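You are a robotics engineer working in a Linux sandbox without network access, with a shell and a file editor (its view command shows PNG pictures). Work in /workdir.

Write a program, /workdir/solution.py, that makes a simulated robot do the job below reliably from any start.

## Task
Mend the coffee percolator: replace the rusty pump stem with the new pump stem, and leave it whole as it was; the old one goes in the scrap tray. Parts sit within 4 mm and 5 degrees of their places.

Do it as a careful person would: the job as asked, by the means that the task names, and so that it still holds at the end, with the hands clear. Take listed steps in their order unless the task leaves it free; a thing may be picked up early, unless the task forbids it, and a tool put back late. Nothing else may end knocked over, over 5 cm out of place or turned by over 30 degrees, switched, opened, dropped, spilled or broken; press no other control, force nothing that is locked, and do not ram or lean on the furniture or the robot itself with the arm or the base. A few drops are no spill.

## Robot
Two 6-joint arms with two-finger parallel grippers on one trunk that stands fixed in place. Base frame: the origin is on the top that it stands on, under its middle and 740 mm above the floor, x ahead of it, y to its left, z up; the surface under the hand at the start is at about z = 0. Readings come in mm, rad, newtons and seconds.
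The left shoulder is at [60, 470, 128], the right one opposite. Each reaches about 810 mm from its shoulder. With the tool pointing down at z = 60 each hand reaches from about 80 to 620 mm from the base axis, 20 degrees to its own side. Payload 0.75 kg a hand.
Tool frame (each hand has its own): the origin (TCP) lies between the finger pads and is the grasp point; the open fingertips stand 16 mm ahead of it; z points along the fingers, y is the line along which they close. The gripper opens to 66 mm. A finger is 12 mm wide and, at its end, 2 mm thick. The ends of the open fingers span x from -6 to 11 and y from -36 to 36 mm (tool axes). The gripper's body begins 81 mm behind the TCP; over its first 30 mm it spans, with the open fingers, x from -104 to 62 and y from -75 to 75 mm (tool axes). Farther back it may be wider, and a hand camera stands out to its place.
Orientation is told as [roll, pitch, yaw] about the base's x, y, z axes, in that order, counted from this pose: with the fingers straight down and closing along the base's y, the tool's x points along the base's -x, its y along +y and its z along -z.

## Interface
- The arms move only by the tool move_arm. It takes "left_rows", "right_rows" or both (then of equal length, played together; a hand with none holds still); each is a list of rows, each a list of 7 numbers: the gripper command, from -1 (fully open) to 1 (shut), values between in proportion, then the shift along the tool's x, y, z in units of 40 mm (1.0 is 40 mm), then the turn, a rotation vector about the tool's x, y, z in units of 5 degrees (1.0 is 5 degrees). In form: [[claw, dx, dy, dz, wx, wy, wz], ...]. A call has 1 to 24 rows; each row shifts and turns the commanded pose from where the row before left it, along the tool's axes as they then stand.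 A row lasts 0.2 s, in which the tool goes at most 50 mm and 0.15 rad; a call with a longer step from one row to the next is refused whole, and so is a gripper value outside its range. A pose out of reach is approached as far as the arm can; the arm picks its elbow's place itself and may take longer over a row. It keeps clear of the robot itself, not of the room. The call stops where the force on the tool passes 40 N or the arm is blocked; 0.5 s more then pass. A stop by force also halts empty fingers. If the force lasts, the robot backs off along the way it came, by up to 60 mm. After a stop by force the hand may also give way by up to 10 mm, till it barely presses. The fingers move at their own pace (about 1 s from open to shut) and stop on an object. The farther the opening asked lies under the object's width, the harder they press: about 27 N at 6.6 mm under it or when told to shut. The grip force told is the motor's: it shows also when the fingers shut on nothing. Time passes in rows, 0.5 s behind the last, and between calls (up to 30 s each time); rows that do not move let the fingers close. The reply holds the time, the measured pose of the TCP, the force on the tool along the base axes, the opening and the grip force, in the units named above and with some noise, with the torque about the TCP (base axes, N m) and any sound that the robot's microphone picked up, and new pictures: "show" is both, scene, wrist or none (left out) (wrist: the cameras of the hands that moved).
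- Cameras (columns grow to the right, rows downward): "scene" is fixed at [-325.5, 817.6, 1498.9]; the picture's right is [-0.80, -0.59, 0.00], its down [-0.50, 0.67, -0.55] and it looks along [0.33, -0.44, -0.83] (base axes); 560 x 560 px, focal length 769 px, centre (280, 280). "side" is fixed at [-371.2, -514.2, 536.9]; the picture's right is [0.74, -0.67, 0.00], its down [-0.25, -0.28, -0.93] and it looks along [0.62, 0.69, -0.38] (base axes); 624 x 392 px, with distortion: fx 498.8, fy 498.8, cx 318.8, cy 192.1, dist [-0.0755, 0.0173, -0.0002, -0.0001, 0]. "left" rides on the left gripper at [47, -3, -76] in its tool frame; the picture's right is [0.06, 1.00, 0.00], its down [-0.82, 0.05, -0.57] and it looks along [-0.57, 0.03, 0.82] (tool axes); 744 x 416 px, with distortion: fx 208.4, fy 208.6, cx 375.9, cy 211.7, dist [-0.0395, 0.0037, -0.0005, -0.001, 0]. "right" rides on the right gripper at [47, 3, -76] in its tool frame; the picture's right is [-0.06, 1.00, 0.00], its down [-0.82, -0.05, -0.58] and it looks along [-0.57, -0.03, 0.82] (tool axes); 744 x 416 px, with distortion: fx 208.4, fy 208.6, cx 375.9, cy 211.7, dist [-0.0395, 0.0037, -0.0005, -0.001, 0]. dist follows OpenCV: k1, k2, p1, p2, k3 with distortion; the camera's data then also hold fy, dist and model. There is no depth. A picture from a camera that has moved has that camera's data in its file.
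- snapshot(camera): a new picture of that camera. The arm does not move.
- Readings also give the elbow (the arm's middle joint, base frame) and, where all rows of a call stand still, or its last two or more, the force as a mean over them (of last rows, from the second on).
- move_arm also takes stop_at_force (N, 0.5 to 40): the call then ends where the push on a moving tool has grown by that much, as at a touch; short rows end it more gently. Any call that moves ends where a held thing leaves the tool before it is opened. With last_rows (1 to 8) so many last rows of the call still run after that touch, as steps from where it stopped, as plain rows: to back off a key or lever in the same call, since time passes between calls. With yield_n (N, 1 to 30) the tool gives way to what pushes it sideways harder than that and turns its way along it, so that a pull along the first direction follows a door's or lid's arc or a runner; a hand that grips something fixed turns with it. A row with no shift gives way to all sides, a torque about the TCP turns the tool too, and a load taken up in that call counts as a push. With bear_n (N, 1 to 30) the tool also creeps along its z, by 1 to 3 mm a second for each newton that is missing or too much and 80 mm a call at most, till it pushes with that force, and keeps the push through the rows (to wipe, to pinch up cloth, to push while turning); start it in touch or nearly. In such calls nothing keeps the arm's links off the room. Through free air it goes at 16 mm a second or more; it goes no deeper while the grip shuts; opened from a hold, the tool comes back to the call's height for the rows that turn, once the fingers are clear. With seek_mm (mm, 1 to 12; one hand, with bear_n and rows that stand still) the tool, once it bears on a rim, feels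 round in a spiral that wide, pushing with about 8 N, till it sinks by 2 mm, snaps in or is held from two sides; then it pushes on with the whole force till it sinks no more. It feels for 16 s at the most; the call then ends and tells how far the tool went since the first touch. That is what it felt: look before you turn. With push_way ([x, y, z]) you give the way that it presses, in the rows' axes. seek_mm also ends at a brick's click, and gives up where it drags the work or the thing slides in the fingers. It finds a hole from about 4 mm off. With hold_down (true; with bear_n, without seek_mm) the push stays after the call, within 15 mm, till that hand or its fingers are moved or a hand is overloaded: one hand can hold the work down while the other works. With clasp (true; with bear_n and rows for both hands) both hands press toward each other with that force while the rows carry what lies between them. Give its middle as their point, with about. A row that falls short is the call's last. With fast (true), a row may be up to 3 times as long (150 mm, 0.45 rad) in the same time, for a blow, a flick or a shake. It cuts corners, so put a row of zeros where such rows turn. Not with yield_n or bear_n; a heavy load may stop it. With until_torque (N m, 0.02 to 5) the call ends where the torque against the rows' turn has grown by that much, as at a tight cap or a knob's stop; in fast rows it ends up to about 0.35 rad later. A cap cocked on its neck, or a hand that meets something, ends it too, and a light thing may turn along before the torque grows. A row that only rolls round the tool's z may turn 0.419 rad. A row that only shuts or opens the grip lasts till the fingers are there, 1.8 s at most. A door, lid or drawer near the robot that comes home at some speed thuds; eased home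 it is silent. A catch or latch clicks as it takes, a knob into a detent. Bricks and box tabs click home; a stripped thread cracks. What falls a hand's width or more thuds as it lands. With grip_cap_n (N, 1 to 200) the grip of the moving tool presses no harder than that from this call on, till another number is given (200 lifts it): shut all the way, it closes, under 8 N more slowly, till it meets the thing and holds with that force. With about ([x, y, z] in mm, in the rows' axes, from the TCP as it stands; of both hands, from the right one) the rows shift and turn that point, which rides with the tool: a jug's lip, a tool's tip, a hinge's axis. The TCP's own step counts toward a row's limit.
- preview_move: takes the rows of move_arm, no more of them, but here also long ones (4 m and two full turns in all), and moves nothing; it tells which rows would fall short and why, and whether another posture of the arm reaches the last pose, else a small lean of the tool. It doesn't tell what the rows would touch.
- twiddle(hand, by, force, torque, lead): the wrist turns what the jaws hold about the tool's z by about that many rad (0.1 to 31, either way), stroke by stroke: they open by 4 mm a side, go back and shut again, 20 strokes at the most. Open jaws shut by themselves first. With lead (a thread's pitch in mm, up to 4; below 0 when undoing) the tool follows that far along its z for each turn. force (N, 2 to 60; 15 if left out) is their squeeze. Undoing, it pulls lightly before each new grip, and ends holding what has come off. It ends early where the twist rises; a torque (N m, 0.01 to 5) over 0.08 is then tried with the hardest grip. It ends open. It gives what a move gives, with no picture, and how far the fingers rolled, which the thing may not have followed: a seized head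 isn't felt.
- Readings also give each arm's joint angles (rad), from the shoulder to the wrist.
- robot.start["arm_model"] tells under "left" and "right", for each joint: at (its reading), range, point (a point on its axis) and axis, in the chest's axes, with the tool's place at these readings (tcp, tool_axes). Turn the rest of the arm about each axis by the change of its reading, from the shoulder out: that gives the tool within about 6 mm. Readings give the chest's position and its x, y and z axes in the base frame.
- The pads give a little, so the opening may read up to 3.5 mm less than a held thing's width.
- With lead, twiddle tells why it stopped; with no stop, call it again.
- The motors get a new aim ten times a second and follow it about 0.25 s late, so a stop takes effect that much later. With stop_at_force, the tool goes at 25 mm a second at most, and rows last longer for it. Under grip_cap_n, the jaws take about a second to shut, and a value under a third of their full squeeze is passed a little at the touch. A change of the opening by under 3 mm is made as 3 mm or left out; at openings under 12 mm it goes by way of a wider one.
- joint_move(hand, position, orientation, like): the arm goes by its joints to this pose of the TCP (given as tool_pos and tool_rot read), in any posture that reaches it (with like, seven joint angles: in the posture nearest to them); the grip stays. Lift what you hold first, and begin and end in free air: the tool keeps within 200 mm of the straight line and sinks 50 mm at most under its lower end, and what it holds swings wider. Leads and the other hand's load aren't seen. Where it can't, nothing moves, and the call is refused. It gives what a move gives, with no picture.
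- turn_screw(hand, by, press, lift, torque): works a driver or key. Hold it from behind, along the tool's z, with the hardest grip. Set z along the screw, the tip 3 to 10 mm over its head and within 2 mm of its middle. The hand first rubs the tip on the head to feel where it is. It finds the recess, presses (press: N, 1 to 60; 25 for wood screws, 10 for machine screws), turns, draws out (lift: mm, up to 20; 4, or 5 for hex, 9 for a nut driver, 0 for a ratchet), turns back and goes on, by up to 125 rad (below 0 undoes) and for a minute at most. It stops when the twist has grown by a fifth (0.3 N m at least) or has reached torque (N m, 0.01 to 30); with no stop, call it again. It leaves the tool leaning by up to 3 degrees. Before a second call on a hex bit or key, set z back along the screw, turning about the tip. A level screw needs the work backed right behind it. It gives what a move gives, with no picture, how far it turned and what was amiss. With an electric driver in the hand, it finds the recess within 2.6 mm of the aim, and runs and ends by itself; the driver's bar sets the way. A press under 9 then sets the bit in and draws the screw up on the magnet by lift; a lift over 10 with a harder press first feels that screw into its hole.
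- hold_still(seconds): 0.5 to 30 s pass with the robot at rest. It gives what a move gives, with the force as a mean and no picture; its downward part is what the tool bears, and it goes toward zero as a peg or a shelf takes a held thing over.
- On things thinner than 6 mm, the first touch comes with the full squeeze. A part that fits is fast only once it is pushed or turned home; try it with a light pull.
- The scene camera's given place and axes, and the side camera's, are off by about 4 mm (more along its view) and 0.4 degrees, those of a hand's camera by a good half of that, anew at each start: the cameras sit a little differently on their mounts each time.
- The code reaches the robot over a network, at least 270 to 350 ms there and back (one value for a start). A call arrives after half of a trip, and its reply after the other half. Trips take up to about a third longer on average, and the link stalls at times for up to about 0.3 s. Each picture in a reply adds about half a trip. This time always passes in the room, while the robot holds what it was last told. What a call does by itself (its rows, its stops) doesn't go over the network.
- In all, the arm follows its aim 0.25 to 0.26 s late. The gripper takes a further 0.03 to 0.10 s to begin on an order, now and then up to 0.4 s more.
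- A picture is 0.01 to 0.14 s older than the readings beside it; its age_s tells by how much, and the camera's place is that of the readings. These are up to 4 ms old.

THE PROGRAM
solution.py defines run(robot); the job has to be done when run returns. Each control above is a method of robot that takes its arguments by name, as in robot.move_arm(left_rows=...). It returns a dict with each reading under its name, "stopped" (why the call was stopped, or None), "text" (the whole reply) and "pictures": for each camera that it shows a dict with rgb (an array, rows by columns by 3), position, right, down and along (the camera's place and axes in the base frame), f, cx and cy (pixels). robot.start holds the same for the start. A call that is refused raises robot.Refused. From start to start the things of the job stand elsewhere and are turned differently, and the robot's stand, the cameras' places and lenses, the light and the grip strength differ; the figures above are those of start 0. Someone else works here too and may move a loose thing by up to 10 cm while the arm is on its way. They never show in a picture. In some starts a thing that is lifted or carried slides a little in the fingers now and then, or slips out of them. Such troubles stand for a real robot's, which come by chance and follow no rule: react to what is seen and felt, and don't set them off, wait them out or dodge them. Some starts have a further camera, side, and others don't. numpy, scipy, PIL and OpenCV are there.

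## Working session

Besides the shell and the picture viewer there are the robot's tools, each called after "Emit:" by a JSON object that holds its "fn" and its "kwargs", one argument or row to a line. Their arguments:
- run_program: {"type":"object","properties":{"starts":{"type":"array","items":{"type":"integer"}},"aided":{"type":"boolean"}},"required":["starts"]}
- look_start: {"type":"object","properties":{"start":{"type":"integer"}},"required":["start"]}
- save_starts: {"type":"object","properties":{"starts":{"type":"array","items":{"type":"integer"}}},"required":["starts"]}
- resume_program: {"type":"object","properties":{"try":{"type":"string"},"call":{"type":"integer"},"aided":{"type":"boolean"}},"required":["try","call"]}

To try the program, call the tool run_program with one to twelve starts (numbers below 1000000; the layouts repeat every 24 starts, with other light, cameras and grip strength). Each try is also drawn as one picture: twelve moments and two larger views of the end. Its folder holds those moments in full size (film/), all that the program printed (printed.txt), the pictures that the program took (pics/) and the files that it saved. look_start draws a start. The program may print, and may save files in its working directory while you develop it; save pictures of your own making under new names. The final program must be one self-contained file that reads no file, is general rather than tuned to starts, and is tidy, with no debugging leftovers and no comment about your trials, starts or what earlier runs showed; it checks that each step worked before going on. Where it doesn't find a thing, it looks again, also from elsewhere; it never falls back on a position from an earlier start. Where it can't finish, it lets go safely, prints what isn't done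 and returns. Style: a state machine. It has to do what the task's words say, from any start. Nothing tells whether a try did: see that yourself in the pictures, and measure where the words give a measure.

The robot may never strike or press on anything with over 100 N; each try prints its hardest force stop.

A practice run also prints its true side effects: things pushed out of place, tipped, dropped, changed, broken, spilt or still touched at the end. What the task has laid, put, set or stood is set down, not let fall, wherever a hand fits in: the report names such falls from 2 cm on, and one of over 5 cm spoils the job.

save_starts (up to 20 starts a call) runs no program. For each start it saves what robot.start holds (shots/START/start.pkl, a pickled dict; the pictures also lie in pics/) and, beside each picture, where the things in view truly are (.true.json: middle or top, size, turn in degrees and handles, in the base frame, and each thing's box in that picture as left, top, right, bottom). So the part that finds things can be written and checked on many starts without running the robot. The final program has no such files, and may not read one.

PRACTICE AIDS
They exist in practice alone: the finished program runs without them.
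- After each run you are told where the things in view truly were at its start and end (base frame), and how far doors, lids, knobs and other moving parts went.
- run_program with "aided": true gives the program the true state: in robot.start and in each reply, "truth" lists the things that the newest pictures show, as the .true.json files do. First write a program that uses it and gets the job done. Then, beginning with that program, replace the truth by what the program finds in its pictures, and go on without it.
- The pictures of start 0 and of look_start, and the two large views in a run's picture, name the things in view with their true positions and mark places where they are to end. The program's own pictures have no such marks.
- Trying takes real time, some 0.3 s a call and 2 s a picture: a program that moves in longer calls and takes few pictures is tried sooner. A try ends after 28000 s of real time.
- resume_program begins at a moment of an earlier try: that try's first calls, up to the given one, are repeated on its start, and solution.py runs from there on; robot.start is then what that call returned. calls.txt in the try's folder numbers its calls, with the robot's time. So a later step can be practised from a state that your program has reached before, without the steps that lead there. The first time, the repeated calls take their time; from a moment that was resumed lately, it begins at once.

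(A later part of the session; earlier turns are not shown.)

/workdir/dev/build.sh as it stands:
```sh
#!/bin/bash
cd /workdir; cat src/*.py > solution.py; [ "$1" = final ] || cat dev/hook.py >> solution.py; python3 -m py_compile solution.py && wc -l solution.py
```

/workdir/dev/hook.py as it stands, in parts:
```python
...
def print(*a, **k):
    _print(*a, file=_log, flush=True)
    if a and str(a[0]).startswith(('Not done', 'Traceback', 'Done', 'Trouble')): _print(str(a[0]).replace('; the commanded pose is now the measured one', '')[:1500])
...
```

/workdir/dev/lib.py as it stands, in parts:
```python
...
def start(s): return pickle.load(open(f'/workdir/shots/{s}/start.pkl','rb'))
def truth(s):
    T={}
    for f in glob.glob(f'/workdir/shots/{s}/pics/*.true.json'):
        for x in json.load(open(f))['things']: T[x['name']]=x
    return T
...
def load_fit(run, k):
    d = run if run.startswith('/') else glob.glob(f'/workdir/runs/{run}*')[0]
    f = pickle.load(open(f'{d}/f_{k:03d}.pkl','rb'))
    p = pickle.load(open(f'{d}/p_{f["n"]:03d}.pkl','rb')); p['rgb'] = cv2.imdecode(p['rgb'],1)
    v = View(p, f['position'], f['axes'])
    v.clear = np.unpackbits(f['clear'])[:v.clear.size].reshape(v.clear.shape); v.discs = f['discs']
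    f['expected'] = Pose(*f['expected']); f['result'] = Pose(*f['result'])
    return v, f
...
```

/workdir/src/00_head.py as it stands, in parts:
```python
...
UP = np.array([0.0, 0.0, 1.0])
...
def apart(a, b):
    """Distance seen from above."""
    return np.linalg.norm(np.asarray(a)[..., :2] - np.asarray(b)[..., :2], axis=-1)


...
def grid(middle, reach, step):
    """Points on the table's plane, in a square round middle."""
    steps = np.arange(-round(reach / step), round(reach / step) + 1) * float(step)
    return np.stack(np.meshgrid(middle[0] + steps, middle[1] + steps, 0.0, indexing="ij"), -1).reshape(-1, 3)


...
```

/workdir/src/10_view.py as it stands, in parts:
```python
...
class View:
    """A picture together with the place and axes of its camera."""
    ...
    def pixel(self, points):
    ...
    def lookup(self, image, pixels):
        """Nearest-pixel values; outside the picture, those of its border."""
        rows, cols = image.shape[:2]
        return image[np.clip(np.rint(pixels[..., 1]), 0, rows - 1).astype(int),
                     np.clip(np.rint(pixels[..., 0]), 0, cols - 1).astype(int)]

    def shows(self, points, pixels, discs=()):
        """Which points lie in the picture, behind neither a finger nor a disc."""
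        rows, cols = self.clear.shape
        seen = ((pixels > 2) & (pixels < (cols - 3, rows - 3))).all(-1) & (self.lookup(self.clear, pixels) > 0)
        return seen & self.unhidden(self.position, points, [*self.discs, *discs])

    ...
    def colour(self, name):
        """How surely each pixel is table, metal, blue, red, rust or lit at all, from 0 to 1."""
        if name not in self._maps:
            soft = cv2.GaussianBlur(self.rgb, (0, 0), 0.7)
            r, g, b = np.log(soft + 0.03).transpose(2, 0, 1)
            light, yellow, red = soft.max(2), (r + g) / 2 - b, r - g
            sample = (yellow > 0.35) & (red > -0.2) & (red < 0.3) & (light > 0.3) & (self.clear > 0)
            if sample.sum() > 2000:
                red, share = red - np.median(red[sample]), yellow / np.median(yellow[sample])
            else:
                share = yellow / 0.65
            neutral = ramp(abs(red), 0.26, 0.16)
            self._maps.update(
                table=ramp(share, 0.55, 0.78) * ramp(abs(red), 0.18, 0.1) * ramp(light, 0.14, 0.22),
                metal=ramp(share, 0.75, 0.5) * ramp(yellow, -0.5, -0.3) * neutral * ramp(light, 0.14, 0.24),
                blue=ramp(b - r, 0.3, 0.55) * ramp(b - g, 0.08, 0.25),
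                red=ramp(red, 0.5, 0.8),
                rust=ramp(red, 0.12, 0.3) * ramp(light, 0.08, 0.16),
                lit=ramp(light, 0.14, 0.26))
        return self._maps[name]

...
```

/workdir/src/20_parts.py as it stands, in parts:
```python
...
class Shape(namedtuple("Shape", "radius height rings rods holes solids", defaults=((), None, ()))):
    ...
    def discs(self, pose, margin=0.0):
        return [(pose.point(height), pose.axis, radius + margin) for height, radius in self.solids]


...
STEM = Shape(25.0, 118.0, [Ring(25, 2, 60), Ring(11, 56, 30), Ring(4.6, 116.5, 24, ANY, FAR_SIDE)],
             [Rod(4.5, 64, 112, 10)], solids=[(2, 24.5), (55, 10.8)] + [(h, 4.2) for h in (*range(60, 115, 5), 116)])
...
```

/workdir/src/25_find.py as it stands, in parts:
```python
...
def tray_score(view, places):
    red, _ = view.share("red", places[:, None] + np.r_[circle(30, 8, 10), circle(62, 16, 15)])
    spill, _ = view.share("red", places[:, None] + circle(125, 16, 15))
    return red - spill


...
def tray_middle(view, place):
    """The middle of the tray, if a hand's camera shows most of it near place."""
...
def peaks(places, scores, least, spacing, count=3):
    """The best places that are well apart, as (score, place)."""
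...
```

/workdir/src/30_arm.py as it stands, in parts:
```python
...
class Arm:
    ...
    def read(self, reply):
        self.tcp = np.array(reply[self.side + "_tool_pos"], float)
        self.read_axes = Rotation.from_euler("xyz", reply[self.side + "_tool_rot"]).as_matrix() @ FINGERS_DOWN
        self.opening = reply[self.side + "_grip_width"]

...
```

View /workdir/pics/s.png

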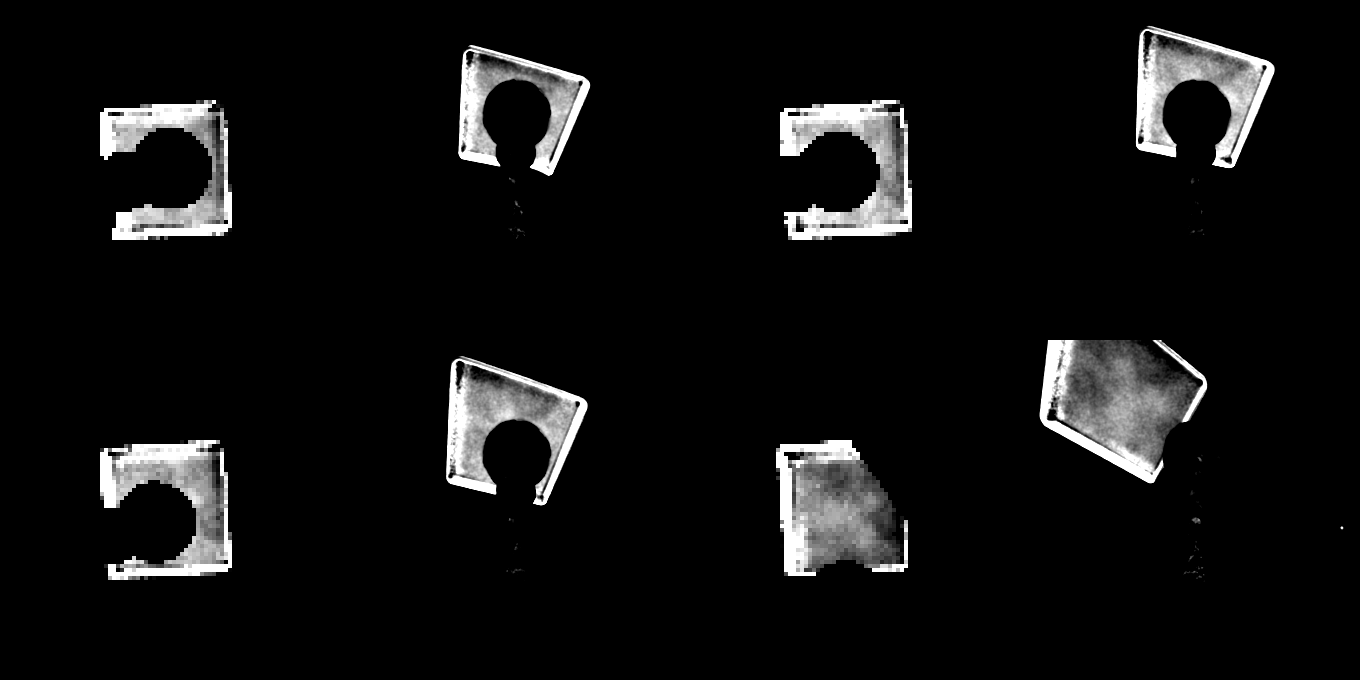

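```bash
cd /workdir && ls shots | head -80 | tr '\n' ' '; cat > dev/t1.py <<'E'
exec(open('/workdir/dev/lib.py').read())
def redmap(v):
    soft = cv2.GaussianBlur(v.rgb, (0, 0), 0.7)
    r, g, b = np.log(soft + 0.03).transpose(2, 0, 1)
    light, yellow, red = soft.max(2), (r + g) / 2 - b, r - g
    sample = (yellow > 0.35) & (red > -0.2) & (red < 0.3) & (light > 0.3) & (v.clear > 0)
    if sample.sum() > 2000: red = red - np.median(red[sample])
    return red
for s in sorted(int(x) for x in os.listdir('/workdir/shots')):
    st=start(s); T=truth(s)
    tr=[x for n,x in T.items() if 'tray' in n]
    if not tr: continue
    c=np.array(tr[0]['centre'],float)
    out=[]
    for name,p in st['pictures'].items():
        v=View(p); pts=grid(c,45,5)+4*UP
        px=v.pixel(pts); seen=v.shows(pts,px)
        if seen.mean()<0.8: continue
        val=v.lookup(redmap(v),px)[seen]
        if np.median(val)>0.25: out.append(f"{name} {np.percentile(val,15):.2f}/{np.median(val):.2f}")
    print(s,out)
E
python3 dev/t1.py
```

```text
0 1 10 11 12 13 14 15 16 17 18 19 2 20 21 22 23 3 4 5 6 7 8 9 0 ['scene 0.80/0.86']
1 ['scene 0.71/0.79']
2 ['scene 0.82/0.89', 'right -0.34/0.85', 'left 0.81/0.85', 'side 0.49/0.75']
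3 ['scene 0.87/0.94', 'right 0.79/0.89', 'left 0.58/0.67', 'side 0.80/0.86']
4 ['scene 0.81/0.87', 'right 0.75/0.83']
5 ['side 0.84/0.90']
6 ['scene 0.76/0.84', 'right 0.73/0.81', 'left 0.74/0.79', 'side 0.25/0.83']
7 ['scene 0.87/0.93', 'left 0.74/0.79']
8 ['scene 0.83/0.88', 'right 0.75/0.81', 'left 0.69/0.73', 'side 0.80/0.86']
10 ['scene 0.81/0.88', 'right 0.75/0.79', 'left 0.71/0.74']
11 ['scene 0.80/0.87', 'side 0.79/0.86']
12 ['scene -0.10/0.94', 'side 0.60/0.68']
13 ['scene 0.78/0.87', 'left 0.75/0.80', 'side 0.75/0.83']
14 ['scene 0.82/0.89', 'right 0.82/0.88', 'left 0.82/0.87', 'side 0.14/0.88']
16 ['scene 0.05/0.89', 'right 0.76/0.85', 'left 0.67/0.74', 'side 0.75/0.84']
17 ['scene 0.81/0.86', 'right 0.71/0.77', 'side 0.84/0.90']
18 ['scene 0.74/0.79', 'side 0.73/0.80']
19 ['scene 0.84/0.90', 'side -0.15/0.82']
20 ['scene 0.78/0.86', 'right 0.69/0.76', 'left 0.67/0.73', 'side 0.82/0.88']
21 ['scene 0.84/0.90', 'right 0.80/0.86', 'left 0.75/0.80', 'side 0.10/0.81']
22 ['scene 0.80/0.86', 'side 0.76/0.82']
23 ['scene 0.83/0.88', 'left 0.53/0.59']
```

```bash
cd /workdir && sed -i 's/red=ramp(red, 0.5, 0.8),/red=ramp(red, 0.3, 0.55),/' src/10_view.py && sed -i '/^UNBLUE/d' src/20_parts.py && cat > dev/t1.py <<'E'
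exec(open('/workdir/dev/lib.py').read())
for k in (34,36,41,42,43,46,57):
    v,f=load_fit('010_start0',k)
    v.discs=STEM.discs(f['result'],2.0)
    print(tray_middle(v,np.array([129,211,0.])))
places = grid((250, 0), 620, 110/8)
places = places[(abs(places[:, 0] - 260) < 420) & (apart(places, (0, 0)) > 75)]
for s in range(24):
    st=start(s); T=truth(s)
    tr=[x for n,x in T.items() if 'tray' in n]
    if not tr: continue
    c=np.array(tr[0]['centre'],float)
    found = sorted((p for pc in st['pictures'].values() for p in peaks(places, tray_score(View(pc), places), 0.3, 90)), key=lambda p: -p[0])
    print(s,[(round(a,2),int(apart(p,c))) for a,p in found[:4]])
E
python3 dev/t1.py; dev/build.sh
```

```text
(130.40078735351562, 206.08755493164062)
(129.51104736328125, 206.2900390625)
(129.46551513671875, 205.58619689941406)
(125.05203247070312, 201.40724182128906)
(128.8755645751953, 206.1131134033203)
(130.5689697265625, 204.3275909423828)
(128.86923217773438, 205.85385131835938)
0 [(np.float32(1.0), 11), (np.float32(0.67), 8), (np.float32(0.35), 107)]
1 [(np.float32(1.0), 27), (np.float32(0.63), 22), (np.float32(0.54), 41), (np.float32(0.54), 30)]
2 [(np.float32(1.0), 7), (np.float32(1.0), 62), (np.float32(1.0), 15), (np.float32(0.94), 33)]
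3 [(np.float32(1.0), 27), (np.float32(1.0), 19), (np.float32(1.0), 6), (np.float32(0.89), 37)]
4 [(np.float32(1.0), 32), (np.float32(0.88), 47), (np.float32(0.79), 13)]
5 [(np.float32(1.0), 17), (np.float32(0.65), 7), (np.float32(0.33), 115)]
6 [(np.float32(1.0), 35), (np.float32(1.0), 17), (np.float32(0.97), 28), (np.float32(0.82), 21)]
7 [(np.float32(1.0), 19), (np.float32(1.0), 13), (np.float32(0.44), 89), (np.float32(0.35), 89)]
8 [(np.float32(1.0), 25), (np.float32(1.0), 17), (np.float32(1.0), 16), (np.float32(0.95), 16)]
10 [(np.float32(1.0), 13), (np.float32(1.0), 10), (np.float32(1.0), 6), (np.float32(0.58), 9)]
11 [(np.float32(1.0), 12), (np.float32(1.0), 18), (np.float32(0.5), 36), (np.float32(0.48), 51)]
12 [(np.float32(0.94), 15), (np.float32(0.77), 9), (np.float32(0.57), 43), (np.float32(0.43), 66)]
13 [(np.float32(1.0), 9), (np.float32(1.0), 20), (np.float32(1.0), 5), (np.float32(0.42), 58)]
14 [(np.float32(1.0), 15), (np.float32(1.0), 10), (np.float32(0.94), 17), (np.float32(0.83), 15)]
16 [(np.float32(1.0), 40), (np.float32(1.0), 14), (np.float32(1.0), 17), (np.float32(0.96), 18)]
17 [(np.float32(1.0), 15), (np.float32(1.0), 30), (np.float32(1.0), 19), (np.float32(0.63), 26)]
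18 [(np.float32(1.0), 43), (np.float32(1.0), 16), (np.float32(0.57), 35), (np.float32(0.5), 61)]
19 [(np.float32(1.0), 3), (np.float32(0.77), 42), (np.float32(0.58), 42), (np.float32(0.51), 58)]
20 [(np.float32(1.0), 7), (np.float32(1.0), 12), (np.float32(1.0), 7), (np.float32(0.98), 33)]
21 [(np.float32(1.0), 8), (np.float32(1.0), 20), (np.float32(0.88), 12), (np.float32(0.85), 50)]
22 [(np.float32(1.0), 8), (np.float32(1.0), 14), (np.float32(0.88), 34), (np.float32(0.4), 104)]
23 [(np.float32(1.0), 5), (np.float32(0.85), 24), (np.float32(0.58), 52), (np.float32(0.35), 81)]
1304 solution.py
```

Emit:
{"fn": "run_program", "kwargs": {
  "starts": [1,2,4,5,6,7,8,9,10,11,12,13],
  "aided": true
}}

```text
start 1: the program ran to its end; ended at 477 s after 274 calls; force stops 0; side effects: none; picture: runs/011_start1/film.png
truly, at the start (base frame, mm): percolator pot middle [142.0, -75.0, 63.0], turned -81.0 degrees; pump stem middle [347.0, -188.0, 59.0], turned 172.0 degrees; percolator lid middle [141.0, -67.0, 143.0], turned -81.0 degrees; perc scrap top [161.0, 190.0, 4.0], turned -92.0 degrees; scrap tray middle [161.0, 190.0, 15.0], turned -92.0 degrees; leaflet middle [586.0, 97.0, 133.0], turned -100.0 degrees
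truly, at the end (base frame, mm): percolator pot middle [142.0, -75.0, 63.0], turned -81.0 degrees; pump stem middle [347.0, -188.0, 59.0], turned 172.0 degrees; coffee basket middle [318.0, 82.0, 20.0], turned -50.0 degrees; coffee spreader middle [301.0, -418.0, 8.0], turned -147.0 degrees; percolator lid middle [229.0, -291.0, 25.0], turned -114.0 degrees; rusty pump stem middle [261.0, 336.0, 59.0], turned -48.0 degrees; perc scrap top [161.0, 190.0, 4.0], turned -92.0 degrees; scrap tray middle [161.0, 190.0, 15.0], turned -92.0 degrees
Trouble at TAKE: the right arm stopped in row 6 (right hand): the held thing left the tool
Trouble at SCRAP: the scrap tray is not where it was
Trouble at SCRAP: the scrap tray is not where it was
Trouble at SCRAP: the scrap tray is not where it was
Trouble at SCRAP: the scrap tray is not where it was
Trouble at SCRAP: the scrap tray is not where it was
Trouble at SCRAP: the scrap tray is not where it was
Trouble at SCRAP: the scrap tray is not where it was
Trouble at SCRAP: the scrap tray is not where it was
Trouble at SCRAP: the scrap tray is not where it was
Trouble at SCRAP: the scrap tray is not where it was
Trouble at SCRAP: the scrap tray is not where it was
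Trouble at SCRAP: the scrap tray is not where it was
Trouble at SCRAP: the scrap tray is not where it was
Trouble at SCRAP: the scrap tray is not where it was
Trouble at SCRAP: the scrap tray is not where it was
Trouble at SCRAP: the scrap tray is not where it was
Trouble at SCRAP: the scrap tray is not where it was
Trouble at SCRAP: the scrap tray is not where it was
Trouble at SCRAP: the scrap tray is not where it was
Trouble at SCRAP: the scrap tray is not where it was
Trouble at SCRAP: the scrap tray is not where it was
Trouble at SCRAP: the scrap tray is not where it was
Trouble at SCRAP: the scrap tray is not where it was
Trouble at SCRAP: the scrap tray is not where it was
Trouble at SCRAP: the scrap tray is not where it was
Not done: the rusty stem is not in the scrap tray; the new stem is not in its place; the basket is not in its place; the spreader is not in its place; the lid is not in its place

start 2: the program ran to its end; ended at 424 s after 222 calls; force stops 0; side effects: none; picture: runs/011_start2/film.png
truly, at the start (base frame, mm): percolator pot middle [290.0, 9.0, 63.0], turned -130.0 degrees; pump stem middle [284.0, -158.0, 59.0], turned 2.0 degrees; percolator lid middle [295.0, 16.0, 143.0], turned -130.0 degrees; perc scrap top [371.0, 236.0, 4.0], turned -76.0 degrees; scrap tray middle [371.0, 236.0, 15.0], turned -76.0 degrees; leaflet middle [650.0, -19.0, 133.0], turned -107.0 degrees
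truly, at the end (base frame, mm): percolator pot middle [290.0, 10.0, 63.0], turned -130.0 degrees; pump stem middle [296.0, 16.0, 63.0], turned 12.0 degrees; percolator lid middle [296.0, 16.0, 143.0], turned -128.0 degrees; rusty pump stem middle [388.0, 226.0, 63.0], turned -104.0 degrees; perc scrap top [371.0, 236.0, 4.0], turned -76.0 degrees; scrap tray middle [371.0, 236.0, 15.0], turned -76.0 degrees
Trouble at FIT: the spreader did not find the stem
Done: the percolator is mended.

start 4: the simulator could not run this start; take another

start 5: the program ran to its end; ended at 427 s after 230 calls; force stops 0; side effects: none; picture: runs/011_start5/film.png
truly, at the start (base frame, mm): percolator pot middle [173.0, -4.0, 63.0], turned -157.0 degrees; pump stem middle [195.0, -265.0, 59.0], turned -178.0 degrees; percolator lid middle [180.0, 0.0, 143.0], turned -157.0 degrees; perc scrap top [94.0, 231.0, 4.0], turned -99.0 degrees; leaflet middle [461.0, 59.0, 133.0], turned -99.0 degrees; scrap tray middle [94.0, 231.0, 15.0], turned -99.0 degrees
truly, at the end (base frame, mm): percolator pot middle [173.0, -3.0, 63.0], turned -157.0 degrees; pump stem middle [180.0, -1.0, 63.0], turned -158.0 degrees; percolator lid middle [182.0, 1.0, 143.0], turned -158.0 degrees; rusty pump stem middle [97.0, 224.0, 63.0], turned -164.0 degrees; perc scrap top [94.0, 231.0, 4.0], turned -99.0 degrees; scrap tray middle [94.0, 231.0, 15.0], turned -99.0 degrees
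Trouble at SCRAP: the scrap tray is not where it was
Trouble at SCRAP: the scrap tray is not where it was
Trouble at SCRAP: the scrap tray is not where it was
Done: the percolator is mended.

start 6: the program ran to its end; ended at 399 s after 227 calls; force stops 0; side effects: none; picture: runs/011_start6/film.png
truly, at the start (base frame, mm): percolator pot middle [289.0, -121.0, 63.0], turned -80.0 degrees; pump stem middle [142.0, -46.0, 59.0], turned 29.0 degrees; percolator lid middle [288.0, -113.0, 143.0], turned -80.0 degrees; perc scrap top [288.0, 205.0, 4.0], turned -99.0 degrees; scrap tray middle [288.0, 205.0, 15.0], turned -99.0 degrees; leaflet middle [532.0, 111.0, 133.0], turned -91.0 degrees
truly, at the end (base frame, mm): percolator pot middle [289.0, -121.0, 63.0], turned -80.0 degrees; pump stem middle [289.0, -114.0, 63.0], turned 7.0 degrees; coffee basket middle [289.0, -114.0, 80.0], turned -79.0 degrees; percolator lid middle [288.0, -114.0, 143.0], turned -80.0 degrees; rusty pump stem middle [276.0, 197.0, 63.0], turned -39.0 degrees; perc scrap top [288.0, 205.0, 4.0], turned -99.0 degrees; scrap tray middle [288.0, 205.0, 15.0], turned -99.0 degrees
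Done: the percolator is mended.

start 7: the program ran to its end; ended at 381 s after 206 calls; force stops 0; side effects: none; picture: runs/011_start7/film.png
truly, at the start (base frame, mm): percolator pot middle [158.0, 189.0, 63.0], turned -43.0 degrees; pump stem middle [233.0, 14.0, 59.0], turned -30.0 degrees; percolator lid middle [152.0, 195.0, 143.0], turned -43.0 degrees; perc scrap top [287.0, 425.0, 4.0], turned -110.0 degrees; scrap tray middle [287.0, 425.0, 15.0], turned -110.0 degrees; leaflet middle [420.0, 44.0, 133.0], turned -92.0 degrees
truly, at the end (base frame, mm): percolator pot middle [158.0, 189.0, 63.0], turned -43.0 degrees; pump stem middle [152.0, 195.0, 63.0], turned -19.0 degrees; percolator lid middle [150.0, 195.0, 143.0], turned -42.0 degrees; rusty pump stem middle [297.0, 426.0, 63.0], turned 11.0 degrees; perc scrap top [287.0, 425.0, 4.0], turned -110.0 degrees; scrap tray middle [287.0, 425.0, 15.0], turned -110.0 degrees
Done: the percolator is mended.

start 8: the program ran to its end; ended at 419 s after 225 calls; force stops 0; side effects: none; picture: runs/011_start8/film.png
truly, at the start (base frame, mm): percolator pot middle [208.0, -118.0, 63.0], turned -142.0 degrees; pump stem middle [380.0, -94.0, 59.0], turned -77.0 degrees; percolator lid middle [214.0, -113.0, 143.0], turned -142.0 degrees; perc scrap top [278.0, 246.0, 4.0], turned -66.0 degrees; scrap tray middle [278.0, 246.0, 15.0], turned -66.0 degrees; leaflet middle [578.0, 21.0, 133.0], turned -82.0 degrees
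truly, at the end (base frame, mm): percolator pot middle [207.0, -118.0, 63.0], turned -141.0 degrees; pump stem middle [213.0, -112.0, 63.0], turned -62.0 degrees; percolator lid middle [213.0, -113.0, 143.0], turned -142.0 degrees; rusty pump stem middle [285.0, 248.0, 63.0], turned -95.0 degrees; perc scrap top [278.0, 246.0, 4.0], turned -66.0 degrees; scrap tray middle [278.0, 246.0, 15.0], turned -66.0 degrees
Done: the percolator is mended.

start 9: the program ran to its end; ended at 443 s after 237 calls; force stops 0; side effects: none; picture: runs/011_start9/film.png
truly, at the start (base frame, mm): percolator pot middle [214.0, 109.0, 63.0], turned 52.0 degrees; pump stem middle [13.0, 186.0, 59.0], turned 93.0 degrees; percolator lid middle [209.0, 102.0, 143.0], turned 52.0 degrees; perc scrap top [89.0, -206.0, 4.0], turned 97.0 degrees
truly, at the end (base frame, mm): percolator pot middle [214.0, 110.0, 63.0], turned 52.0 degrees; pump stem middle [210.0, 104.0, 63.0], turned 126.0 degrees; percolator lid middle [209.0, 103.0, 143.0], turned 52.0 degrees; rusty pump stem middle [71.0, -210.0, 63.0], turned 64.0 degrees; perc scrap top [89.0, -206.0, 4.0], turned 97.0 degrees
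Done: the percolator is mended.

start 10: the program ran to its end; ended at 1105 s after 559 calls; force stops 0; side effects: none; picture: runs/011_start10/film.png
truly, at the start (base frame, mm): percolator pot middle [190.0, 54.0, 63.0], turned -106.0 degrees; pump stem middle [339.0, -138.0, 59.0], turned 131.0 degrees; percolator lid middle [192.0, 62.0, 143.0], turned -106.0 degrees; perc scrap top [288.0, 339.0, 4.0], turned -74.0 degrees; scrap tray middle [288.0, 339.0, 15.0], turned -74.0 degrees; leaflet middle [557.0, 192.0, 133.0], turned -96.0 degrees
truly, at the end (base frame, mm): percolator pot middle [190.0, 55.0, 63.0], turned -106.0 degrees; pump stem middle [193.0, 62.0, 63.0], turned 154.0 degrees; coffee spreader middle [193.0, 62.0, 108.0], turned -105.0 degrees; percolator lid middle [261.0, 316.0, 28.0], turned -5.0 degrees; rusty pump stem middle [344.0, 320.0, 63.0], turned -134.0 degrees; perc scrap top [287.0, 338.0, 4.0], turned -74.0 degrees; scrap tray middle [287.0, 338.0, 15.0], turned -74.0 degrees; leaflet middle [557.0, 192.0, 133.0], turned -96.0 degrees
Trouble at FIT: the pot is not where it was
Trouble at FIT: the pot is not where it was
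Trouble at SEARCH: the right arm fell short
Trouble at SEARCH: the right arm fell short
Trouble at SEARCH: the right arm fell short
Trouble at SEARCH: the right arm fell short
Trouble at SEARCH: the right arm fell short
Trouble at SEARCH: the right arm fell short
Trouble at SEARCH: the right arm fell short
Trouble at SEARCH: the left arm stopped in row 5 (left hand): the held thing left the tool
Trouble at SEARCH: the right arm fell short
Trouble at SEARCH: the right arm fell short
Trouble at SEARCH: the right arm fell short
Trouble at SEARCH: the right arm fell short
Trouble at SEARCH: the right arm fell short
Trouble at SEARCH: the right arm fell short
Trouble at SEARCH: the right arm fell short
Trouble at SEARCH: the right arm fell short
Trouble at SEARCH: the right arm fell short
Trouble at SEARCH: the right arm fell short
Trouble at SEARCH: the right arm fell short
Trouble at SEARCH: the right arm fell short
Trouble at SEARCH: the right arm fell short
Trouble at SEARCH: the right arm fell short
Trouble at SEARCH: the right arm fell short
Trouble at SEARCH: the right arm fell short
Not done: the lid is not in its place

start 11: the program did not end by itself; ended at 354 s after 135 calls; force stops 0; side effects: none; picture: runs/011_start11/film.png
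truly, at the start (base frame, mm): percolator pot middle [297.0, -96.0, 63.0], turned -111.0 degrees; pump stem middle [93.0, -59.0, 59.0], turned 10.0 degrees; percolator lid middle [300.0, -88.0, 143.0], turned -111.0 degrees; perc scrap top [157.0, 212.0, 4.0], turned -103.0 degrees; scrap tray middle [157.0, 212.0, 15.0], turned -103.0 degrees; leaflet middle [594.0, -112.0, 133.0], turned -79.0 degrees
truly, at the end (base frame, mm): percolator pot middle [297.0, -96.0, 63.0], turned -111.0 degrees; pump stem middle [93.0, -59.0, 59.0], turned 10.0 degrees; percolator lid middle [300.0, -88.0, 143.0], turned -111.0 degrees; perc scrap top [157.0, 212.0, 4.0], turned -103.0 degrees; leaflet middle [594.0, -112.0, 133.0], turned -79.0 degrees; scrap tray middle [157.0, 212.0, 15.0], turned -103.0 degrees
Trouble at SEARCH: the left arm fell short
Trouble at SEARCH: the left arm fell short
Trouble at SEARCH: the left arm fell short
Trouble at SEARCH: the left arm fell short
Trouble at SEARCH: the left arm fell short
Trouble at SEARCH: the left arm fell short
Trouble at SEARCH: the left arm fell short
Trouble at SEARCH: the left arm fell short
Trouble at SEARCH: the left arm fell short
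Trouble at SEARCH: the left arm fell short
Trouble at SEARCH: the left arm fell short
Trouble at SEARCH: the left arm fell short
Trouble at SEARCH: the left arm fell short

start 12: the simulator could not run this start; take another

start 13: the program ran to its end; ended at 368 s after 208 calls; force stops 0; side effects: none; picture: runs/011_start13/film.png
truly, at the start (base frame, mm): percolator pot middle [127.0, 192.0, 63.0], turned -114.0 degrees; pump stem middle [272.0, 157.0, 59.0], turned -152.0 degrees; percolator lid middle [130.0, 199.0, 143.0], turned -114.0 degrees; perc scrap top [357.0, 306.0, 4.0], turned -68.0 degrees; scrap tray middle [357.0, 306.0, 15.0], turned -68.0 degrees
truly, at the end (base frame, mm): percolator pot middle [127.0, 192.0, 63.0], turned -114.0 degrees; pump stem middle [130.0, 199.0, 63.0], turned 175.0 degrees; percolator lid middle [130.0, 198.0, 143.0], turned -114.0 degrees; rusty pump stem middle [367.0, 301.0, 63.0], turned -70.0 degrees; perc scrap top [357.0, 306.0, 4.0], turned -68.0 degrees; scrap tray middle [357.0, 306.0, 15.0], turned -68.0 degrees
Done: the percolator is mended.
```

```bash
cd /workdir && ls runs | tail -14; ls runs/011_start11 | grep -v pkl; cat runs/011_start11/printed.txt | tail -5; cut -c1-260 runs/011_start11/log.txt | grep -v TRUE | head -70; tail -5 runs/011_start11/log.txt | cut -c1-250; tail -3 runs/011_start11/calls.txt | cut -c1-300
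```

```text
010_start0
010_start3
011_start1
011_start10
011_start11
011_start12
011_start13
011_start2
011_start4
011_start5
011_start6
011_start7
011_start8
011_start9
calls.txt
film
film.png
log.txt
pics
printed.txt
solution.py
Trouble at SEARCH: the left arm fell short
Trouble at SEARCH: the left arm fell short
Trouble at SEARCH: the left arm fell short
Trouble at SEARCH: the left arm fell short
Trouble at SEARCH: the left arm fell short
>> SURVEY  left tilt 10 spot None
  c3 t5.7 l n12 tcp [291.6 473.  315.2] lag [ 1.7  2.9 -2.8] F [7.1 0.4 5.9] w 66.0 skew [0. 0.]
  c4 t8.1 r n8 tcp [ 292.1 -470.1  316.9] lag [ 2.2 -0.2 -1.1] F [ 6.4 -0.1  7.9] w 66.0 skew [0. 0.]
>> SEARCH pot left tilt 10 spot None
  c9 t15.6 r n10 tcp [ 265.3 -130.3  259.4] lag [-1.4 -5.1 -0.6] F [-4.3 -7.2 -4.1] w 66.0 skew [0. 0.]
   #001 pic9 LID r130 g1 sup 1.00 n 140 h 0 foot [293.9 -92.5 116.3] d [  3.4 -11.5  -1.7] lean [ 2.4 -0.4]
>> SEARCH scrap tray left tilt 10 spot None
  c11 t20.5 r n10 tcp [ 286.9 -469.7  313.6] lag [-3.   0.2 -4.4] F [-0.4  0.4 -7.4] w 66.0 skew [ 2.3 -0.9]
  c12 t23.5 l n11 tcp [150.6 258.5 260.2] lag [-0.5  4.7  0.2] F [-0.3  2.3  1.4] w 66.0 skew [0. 0.]
>> SEARCH new stem left tilt 10 spot None
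  c14 t29.7 l n10 tcp [443.8  98.4 260.4] lag [-3.6  2.3  0.4] F [-14.3  12.9  -9.9] w 66.0 skew [0. 0.]
   #002 pic11 STEM r130 g1 sup 0.51 n 66 h 0 foot [554.  -33.4  -4.7] d [ 48.5 -71.9  -4.7] lean [-1.6  0.8]
  c16 t34.9 l n12 tcp [292.9 473.4 316.9] lag [ 3.   3.3 -1.1] F [ 7.4 -0.6  6.3] w 66.0 skew [0. 0.]
  c17 t37.7 r n10 tcp [ 226.9 -157.3  259.1] lag [-1.6 -3.5 -0.9] F [-4.4 -7.8 -3.3] w 66.0 skew [ 2.3 -0.9]
   #003 pic12 STEM r130 g1 sup 0.58 n 70 h 0 foot [ 273.4 -165.1   -0. ] d [ 23.4 -56.6   0.6] lean [-0.2  4. ]
  c19 t41.1 r n3 tcp [ 236.1 -242.4  259.5] lag [ 0.9  1.7 -0.5] F [5.2 6.3 3.5] w 66.0 skew [ 2.3 -0.9]
   #004 pic13 STEM r130 g1 sup 0.66 n 79 h 0 foot [ 281.7 -144.6   -5.9] d [17.7 58.4 -5.2] lean [-1.3 -4.1]
  c21 t45.7 r n9 tcp [ 287.1 -469.   315.5] lag [-2.8  0.9 -2.5] F [-4.9  1.  -7.4] w 66.0 skew [ 2.3 -0.9]
   !! move_arm ['left hand out of reach, approached as far as the arm can: row 6 (row 6: joint 5 at its end (1 is at the shoulder); short by 21.0 mm and 0.07 rad)']
  c22 t47.9 l n9 tcp [136.6 454.6 282.4] lag [0. 0. 0.] F [-0.8 -4.2  5.5] w 66.0 skew [0. 0.]
Trouble at SEARCH: the left arm fell short
>> RECOVER lid left tilt 10 spot None
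>> SEARCH new stem left tilt 10 spot None
  c23 t53.9 l n14 tcp [447.4 100.9 252.3] lag [-0.   4.8 -7.7] F [-13.1  11.5  -9.6] w 66.0 skew [0. 0.]
   #005 pic14 STEM r130 g1 sup 0.51 n 66 h 0 foot [541.8 -20.   -5.3] d [ 36.3 -58.5  -5.3] lean [-0.2 -1.5]
  c25 t59.1 l n12 tcp [293.5 472.  317.5] lag [ 3.6  1.9 -0.5] F [ 7.8 -1.   6.5] w 66.0 skew [0. 0.]
  c26 t62.0 r n10 tcp [ 226.9 -157.4  259.3] lag [-1.6 -3.6 -0.7] F [-4.4 -7.1 -4.6] w 66.0 skew [ 2.3 -0.9]
   #006 pic15 STEM r130 g1 sup 0.57 n 69 h 0 foot [ 277.4 -163.7    3.5] d [ 27.4 -55.2   4.1] lean [-2.8  2.7]
  c28 t65.4 r n3 tcp [ 235.  -241.1  259.4] lag [-0.2  3.  -0.6] F [5.4 6.3 4.2] w 66.0 skew [ 2.3 -0.9]
   #007 pic16 STEM r130 g1 sup 0.69 n 83 h 0 foot [ 288.4 -148.3   -8.7] d [24.4 54.7 -8. ] lean [-4.5 -1.5]
  c30 t69.8 r n9 tcp [ 286.9 -469.9  316. ] lag [-3.  0. -2.] F [-4.9 -0.2 -6.6] w 66.0 skew [ 2.3 -0.9]
   !! move_arm ['left hand out of reach, approached as far as the arm can: row 6 (row 6: joint 5 at its end (1 is at the shoulder); short by 18.0 mm and 0.07 rad)']
  c31 t72.0 l n9 tcp [138.5 458.1 282.8] lag [0. 0. 0.] F [-1.5 -3.   5. ] w 66.0 skew [0. 0.]
Trouble at SEARCH: the left arm fell short
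>> RECOVER lid left tilt 10 spot None
>> SEARCH new stem left tilt 10 spot None
  c32 t77.5 l n14 tcp [447.7  98.5 251.6] lag [ 0.3  2.4 -8.4] F [-14.6  12.5  -8.5] w 66.0 skew [0. 0.]
   #008 pic17 STEM r130 g1 sup 0.58 n 75 h 0 foot [545.2 -20.8  -7.7] d [ 39.7 -59.3  -7.7] lean [ 3.  -3.3]
  c34 t82.7 l n12 tcp [290.7 470.9 319.3] lag [0.8 0.8 1.3] F [ 8.3 -0.4  5.9] w 66.0 skew [0. 0.]
  c35 t85.6 r n10 tcp [ 225.4 -157.6  260.5] lag [-3.1 -3.8  0.5] F [-3.3 -8.1 -3.9] w 66.0 skew [ 2.3 -0.9]
   #009 pic18 STEM r130 g1 sup 0.57 n 69 h 0 foot [ 278.5 -148.4   -2.4] d [ 28.5 -39.9  -1.8] lean [-2.4  0.1]
  c37 t89.4 r n3 tcp [ 233.3 -243.   261. ] lag [-1.9  1.1  1. ] F [5.  5.7 3.4] w 66.0 skew [ 2.3 -0.9]
   #010 pic19 STEM r130 g1 sup 0.65 n 78 h 0 foot [ 281.4 -146.1   -5.4] d [17.4 56.9 -4.7] lean [-1.7 -3.9]
  c39 t93.9 r n9 tcp [ 285.6 -470.6  315.4] lag [-4.3 -0.7 -2.6] F [-3.4 -0.1 -7.5] w 66.0 skew [ 2.3 -0.9]
   !! move_arm ['left hand out of reach, approached as far as the arm can: row 6 (row 6: joint 5 at its end (1 is at the shoulder); short by 21.0 mm and 0.07 rad)']
  c40 t96.0 l n9 tcp [136.9 454.4 284.3] lag [0. 0. 0.] F [ 0.2 -3.5  5.8] w 66.0 skew [0. 0.]
Trouble at SEARCH: the left arm fell short
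>> RECOVER lid left tilt 10 spot None
>> SEARCH new stem left tilt 10 spot None
  c41 t101.4 l n14 tcp [450.2 102.  251. ] lag [ 2.8  5.9 -9. ] F [-14.1  11.9  -9.6] w 66.0 skew [0. 0.]
   #011 pic20 STEM r130 g1 sup 0.47 n 61 h 0 foot [551.2 -33.2  -2.1] d [ 45.7 -71.7  -2.1] lean [-1.3  1.7]
  c43 t106.6 l n12 tcp [293.3 471.8 315.9] lag [ 3.4  1.7 -2.1] F [8.  0.1 6. ] w 66.0 skew [0. 0.]
  c44 t109.5 r n10 tcp [ 226.9 -157.   259. ] lag [-1.6 -3.2 -1. ] F [-3.8 -7.9 -4.5] w 66.0 skew [ 2.3 -0.9]
   #012 pic21 STEM r130 g1 sup 0.60 n 72 h 0 foot [ 275.3 -165.4   -0.7] d [ 25.3 -56.9  -0.1] lean [-0.9  4.1]
  c46 t112.8 r n3 tcp [ 236.3 -240.9  259.1] lag [ 1.1  3.2 -0.9] F [5.7 6.  3.3] w 66.0 skew [ 2.3 -0.9]
   #013 pic22 STEM r130 g1 sup 0.65 n 78 h 0 foot [ 280.7 -146.    -6.8] d [16.7 57.  -6.1] lean [-0.9 -3.3]
  c48 t117.4 r n9 tcp [ 287.5 -472.1  314.4] lag [-2.4 -2.2 -3.6] F [-5.6  0.6 -6.8] w 66.0 skew [ 2.3 -0.9]
   !! move_arm ['left hand out of reach, approached as far as the arm can: row 6 (row 6: joint 5 at its end (1 is at the shoulder); short by 17.0 mm and 0.052 rad)']
  c49 t119.6 l n9 tcp [137.  454.8 282.6] lag [0. 0. 0.] F [-1.3 -2.7  4.8] w 66.0 skew [0. 0.]
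Trouble at SEARCH: the left arm fell short
>> RECOVER lid left tilt 10 spot None
>> SEARCH new stem left tilt 10 spot None
  c50 t125.6 l n14 tcp [447.5 103.4 249.1] lag [  0.1   7.3 -10.9] F [-13.2  11.9  -9. ] w 66.0 skew [0. 0.]
   #014 pic23 STEM r130 g1 sup 0.48 n 62 h 0 foot [550.5 -27.6  -3.3] d [ 45.  -66.1  -3.3] lean [-0.5 -2. ]
  c52 t130.7 l n12 tcp [292.3 474.6 316.3] lag [ 2.4  4.5 -1.7] F [ 7.3 -1.   6.2] w 66.0 skew [0. 0.]
  c53 t133.5 r n10 tcp [ 227.6 -158.9  260.3] lag [-0.9 -5.1  0.3] F [-3.9 -6.9 -3.9] w 66.0 skew [ 2.3 -0.9]
   #015 pic24 STEM r130 g1 sup 0.57 n 69 h 0 foot [ 277.4 -148.    -1.3] d [ 27.4 -39.5  -0.6] lean [ 1.5 -1.7]
  c55 t136.8 r n3 tcp [ 235.8 -244.2  259.6] lag [ 0.6 -0.1 -0.4] F [4.8 5.5 6.1] w 66.0 skew [ 2.3 -0.9]
   #016 pic25 STEM r130 g1 sup 0.61 n 73 h 0 foot [ 286.6 -146.8  -10.3] d [22.6 56.2 -9.7] lean [-3.1 -1.8]
  c57 t141.3 r n9 tcp [ 283.8 -471.2  316.2] lag [-6.1 -1.3 -1.8] F [-4.8  0.4 -7.9] w 66.0 skew [ 2.3 -0.9]
>> SEARCH new stem left tilt 10 spot None
  c131 t344.4 l n14 tcp [446.3  99.3 246.8] lag [ -1.1   3.2 -13.2] F [-13.3  13.2  -8.2] w 66.0 skew [0. 0.]
   #041 pic50 STEM r130 g1 sup 0.53 n 69 h 0 foot [558.3 -37.3  -4.6] d [ 52.8 -75.8  -4.6] lean [-3.6  2.4]
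  c133 t349.7 l n12 tcp [293.5 471.9 316.1] lag [ 3.6  1.8 -1.9] F [ 8.  -0.1  6.3] w 66.0 skew [0. 0.]
  c134 t352.5 r n10 tcp [ 226.6 -161.2  257.7] lag [-1.9 -7.4 -2.3] F [-5.5 -8.2 -3.3] w 66.0 skew [ 2.3 -0.9]
133 349.7 s move_arm
134 352.5 s move_arm
135 353.5 s move_arm
```

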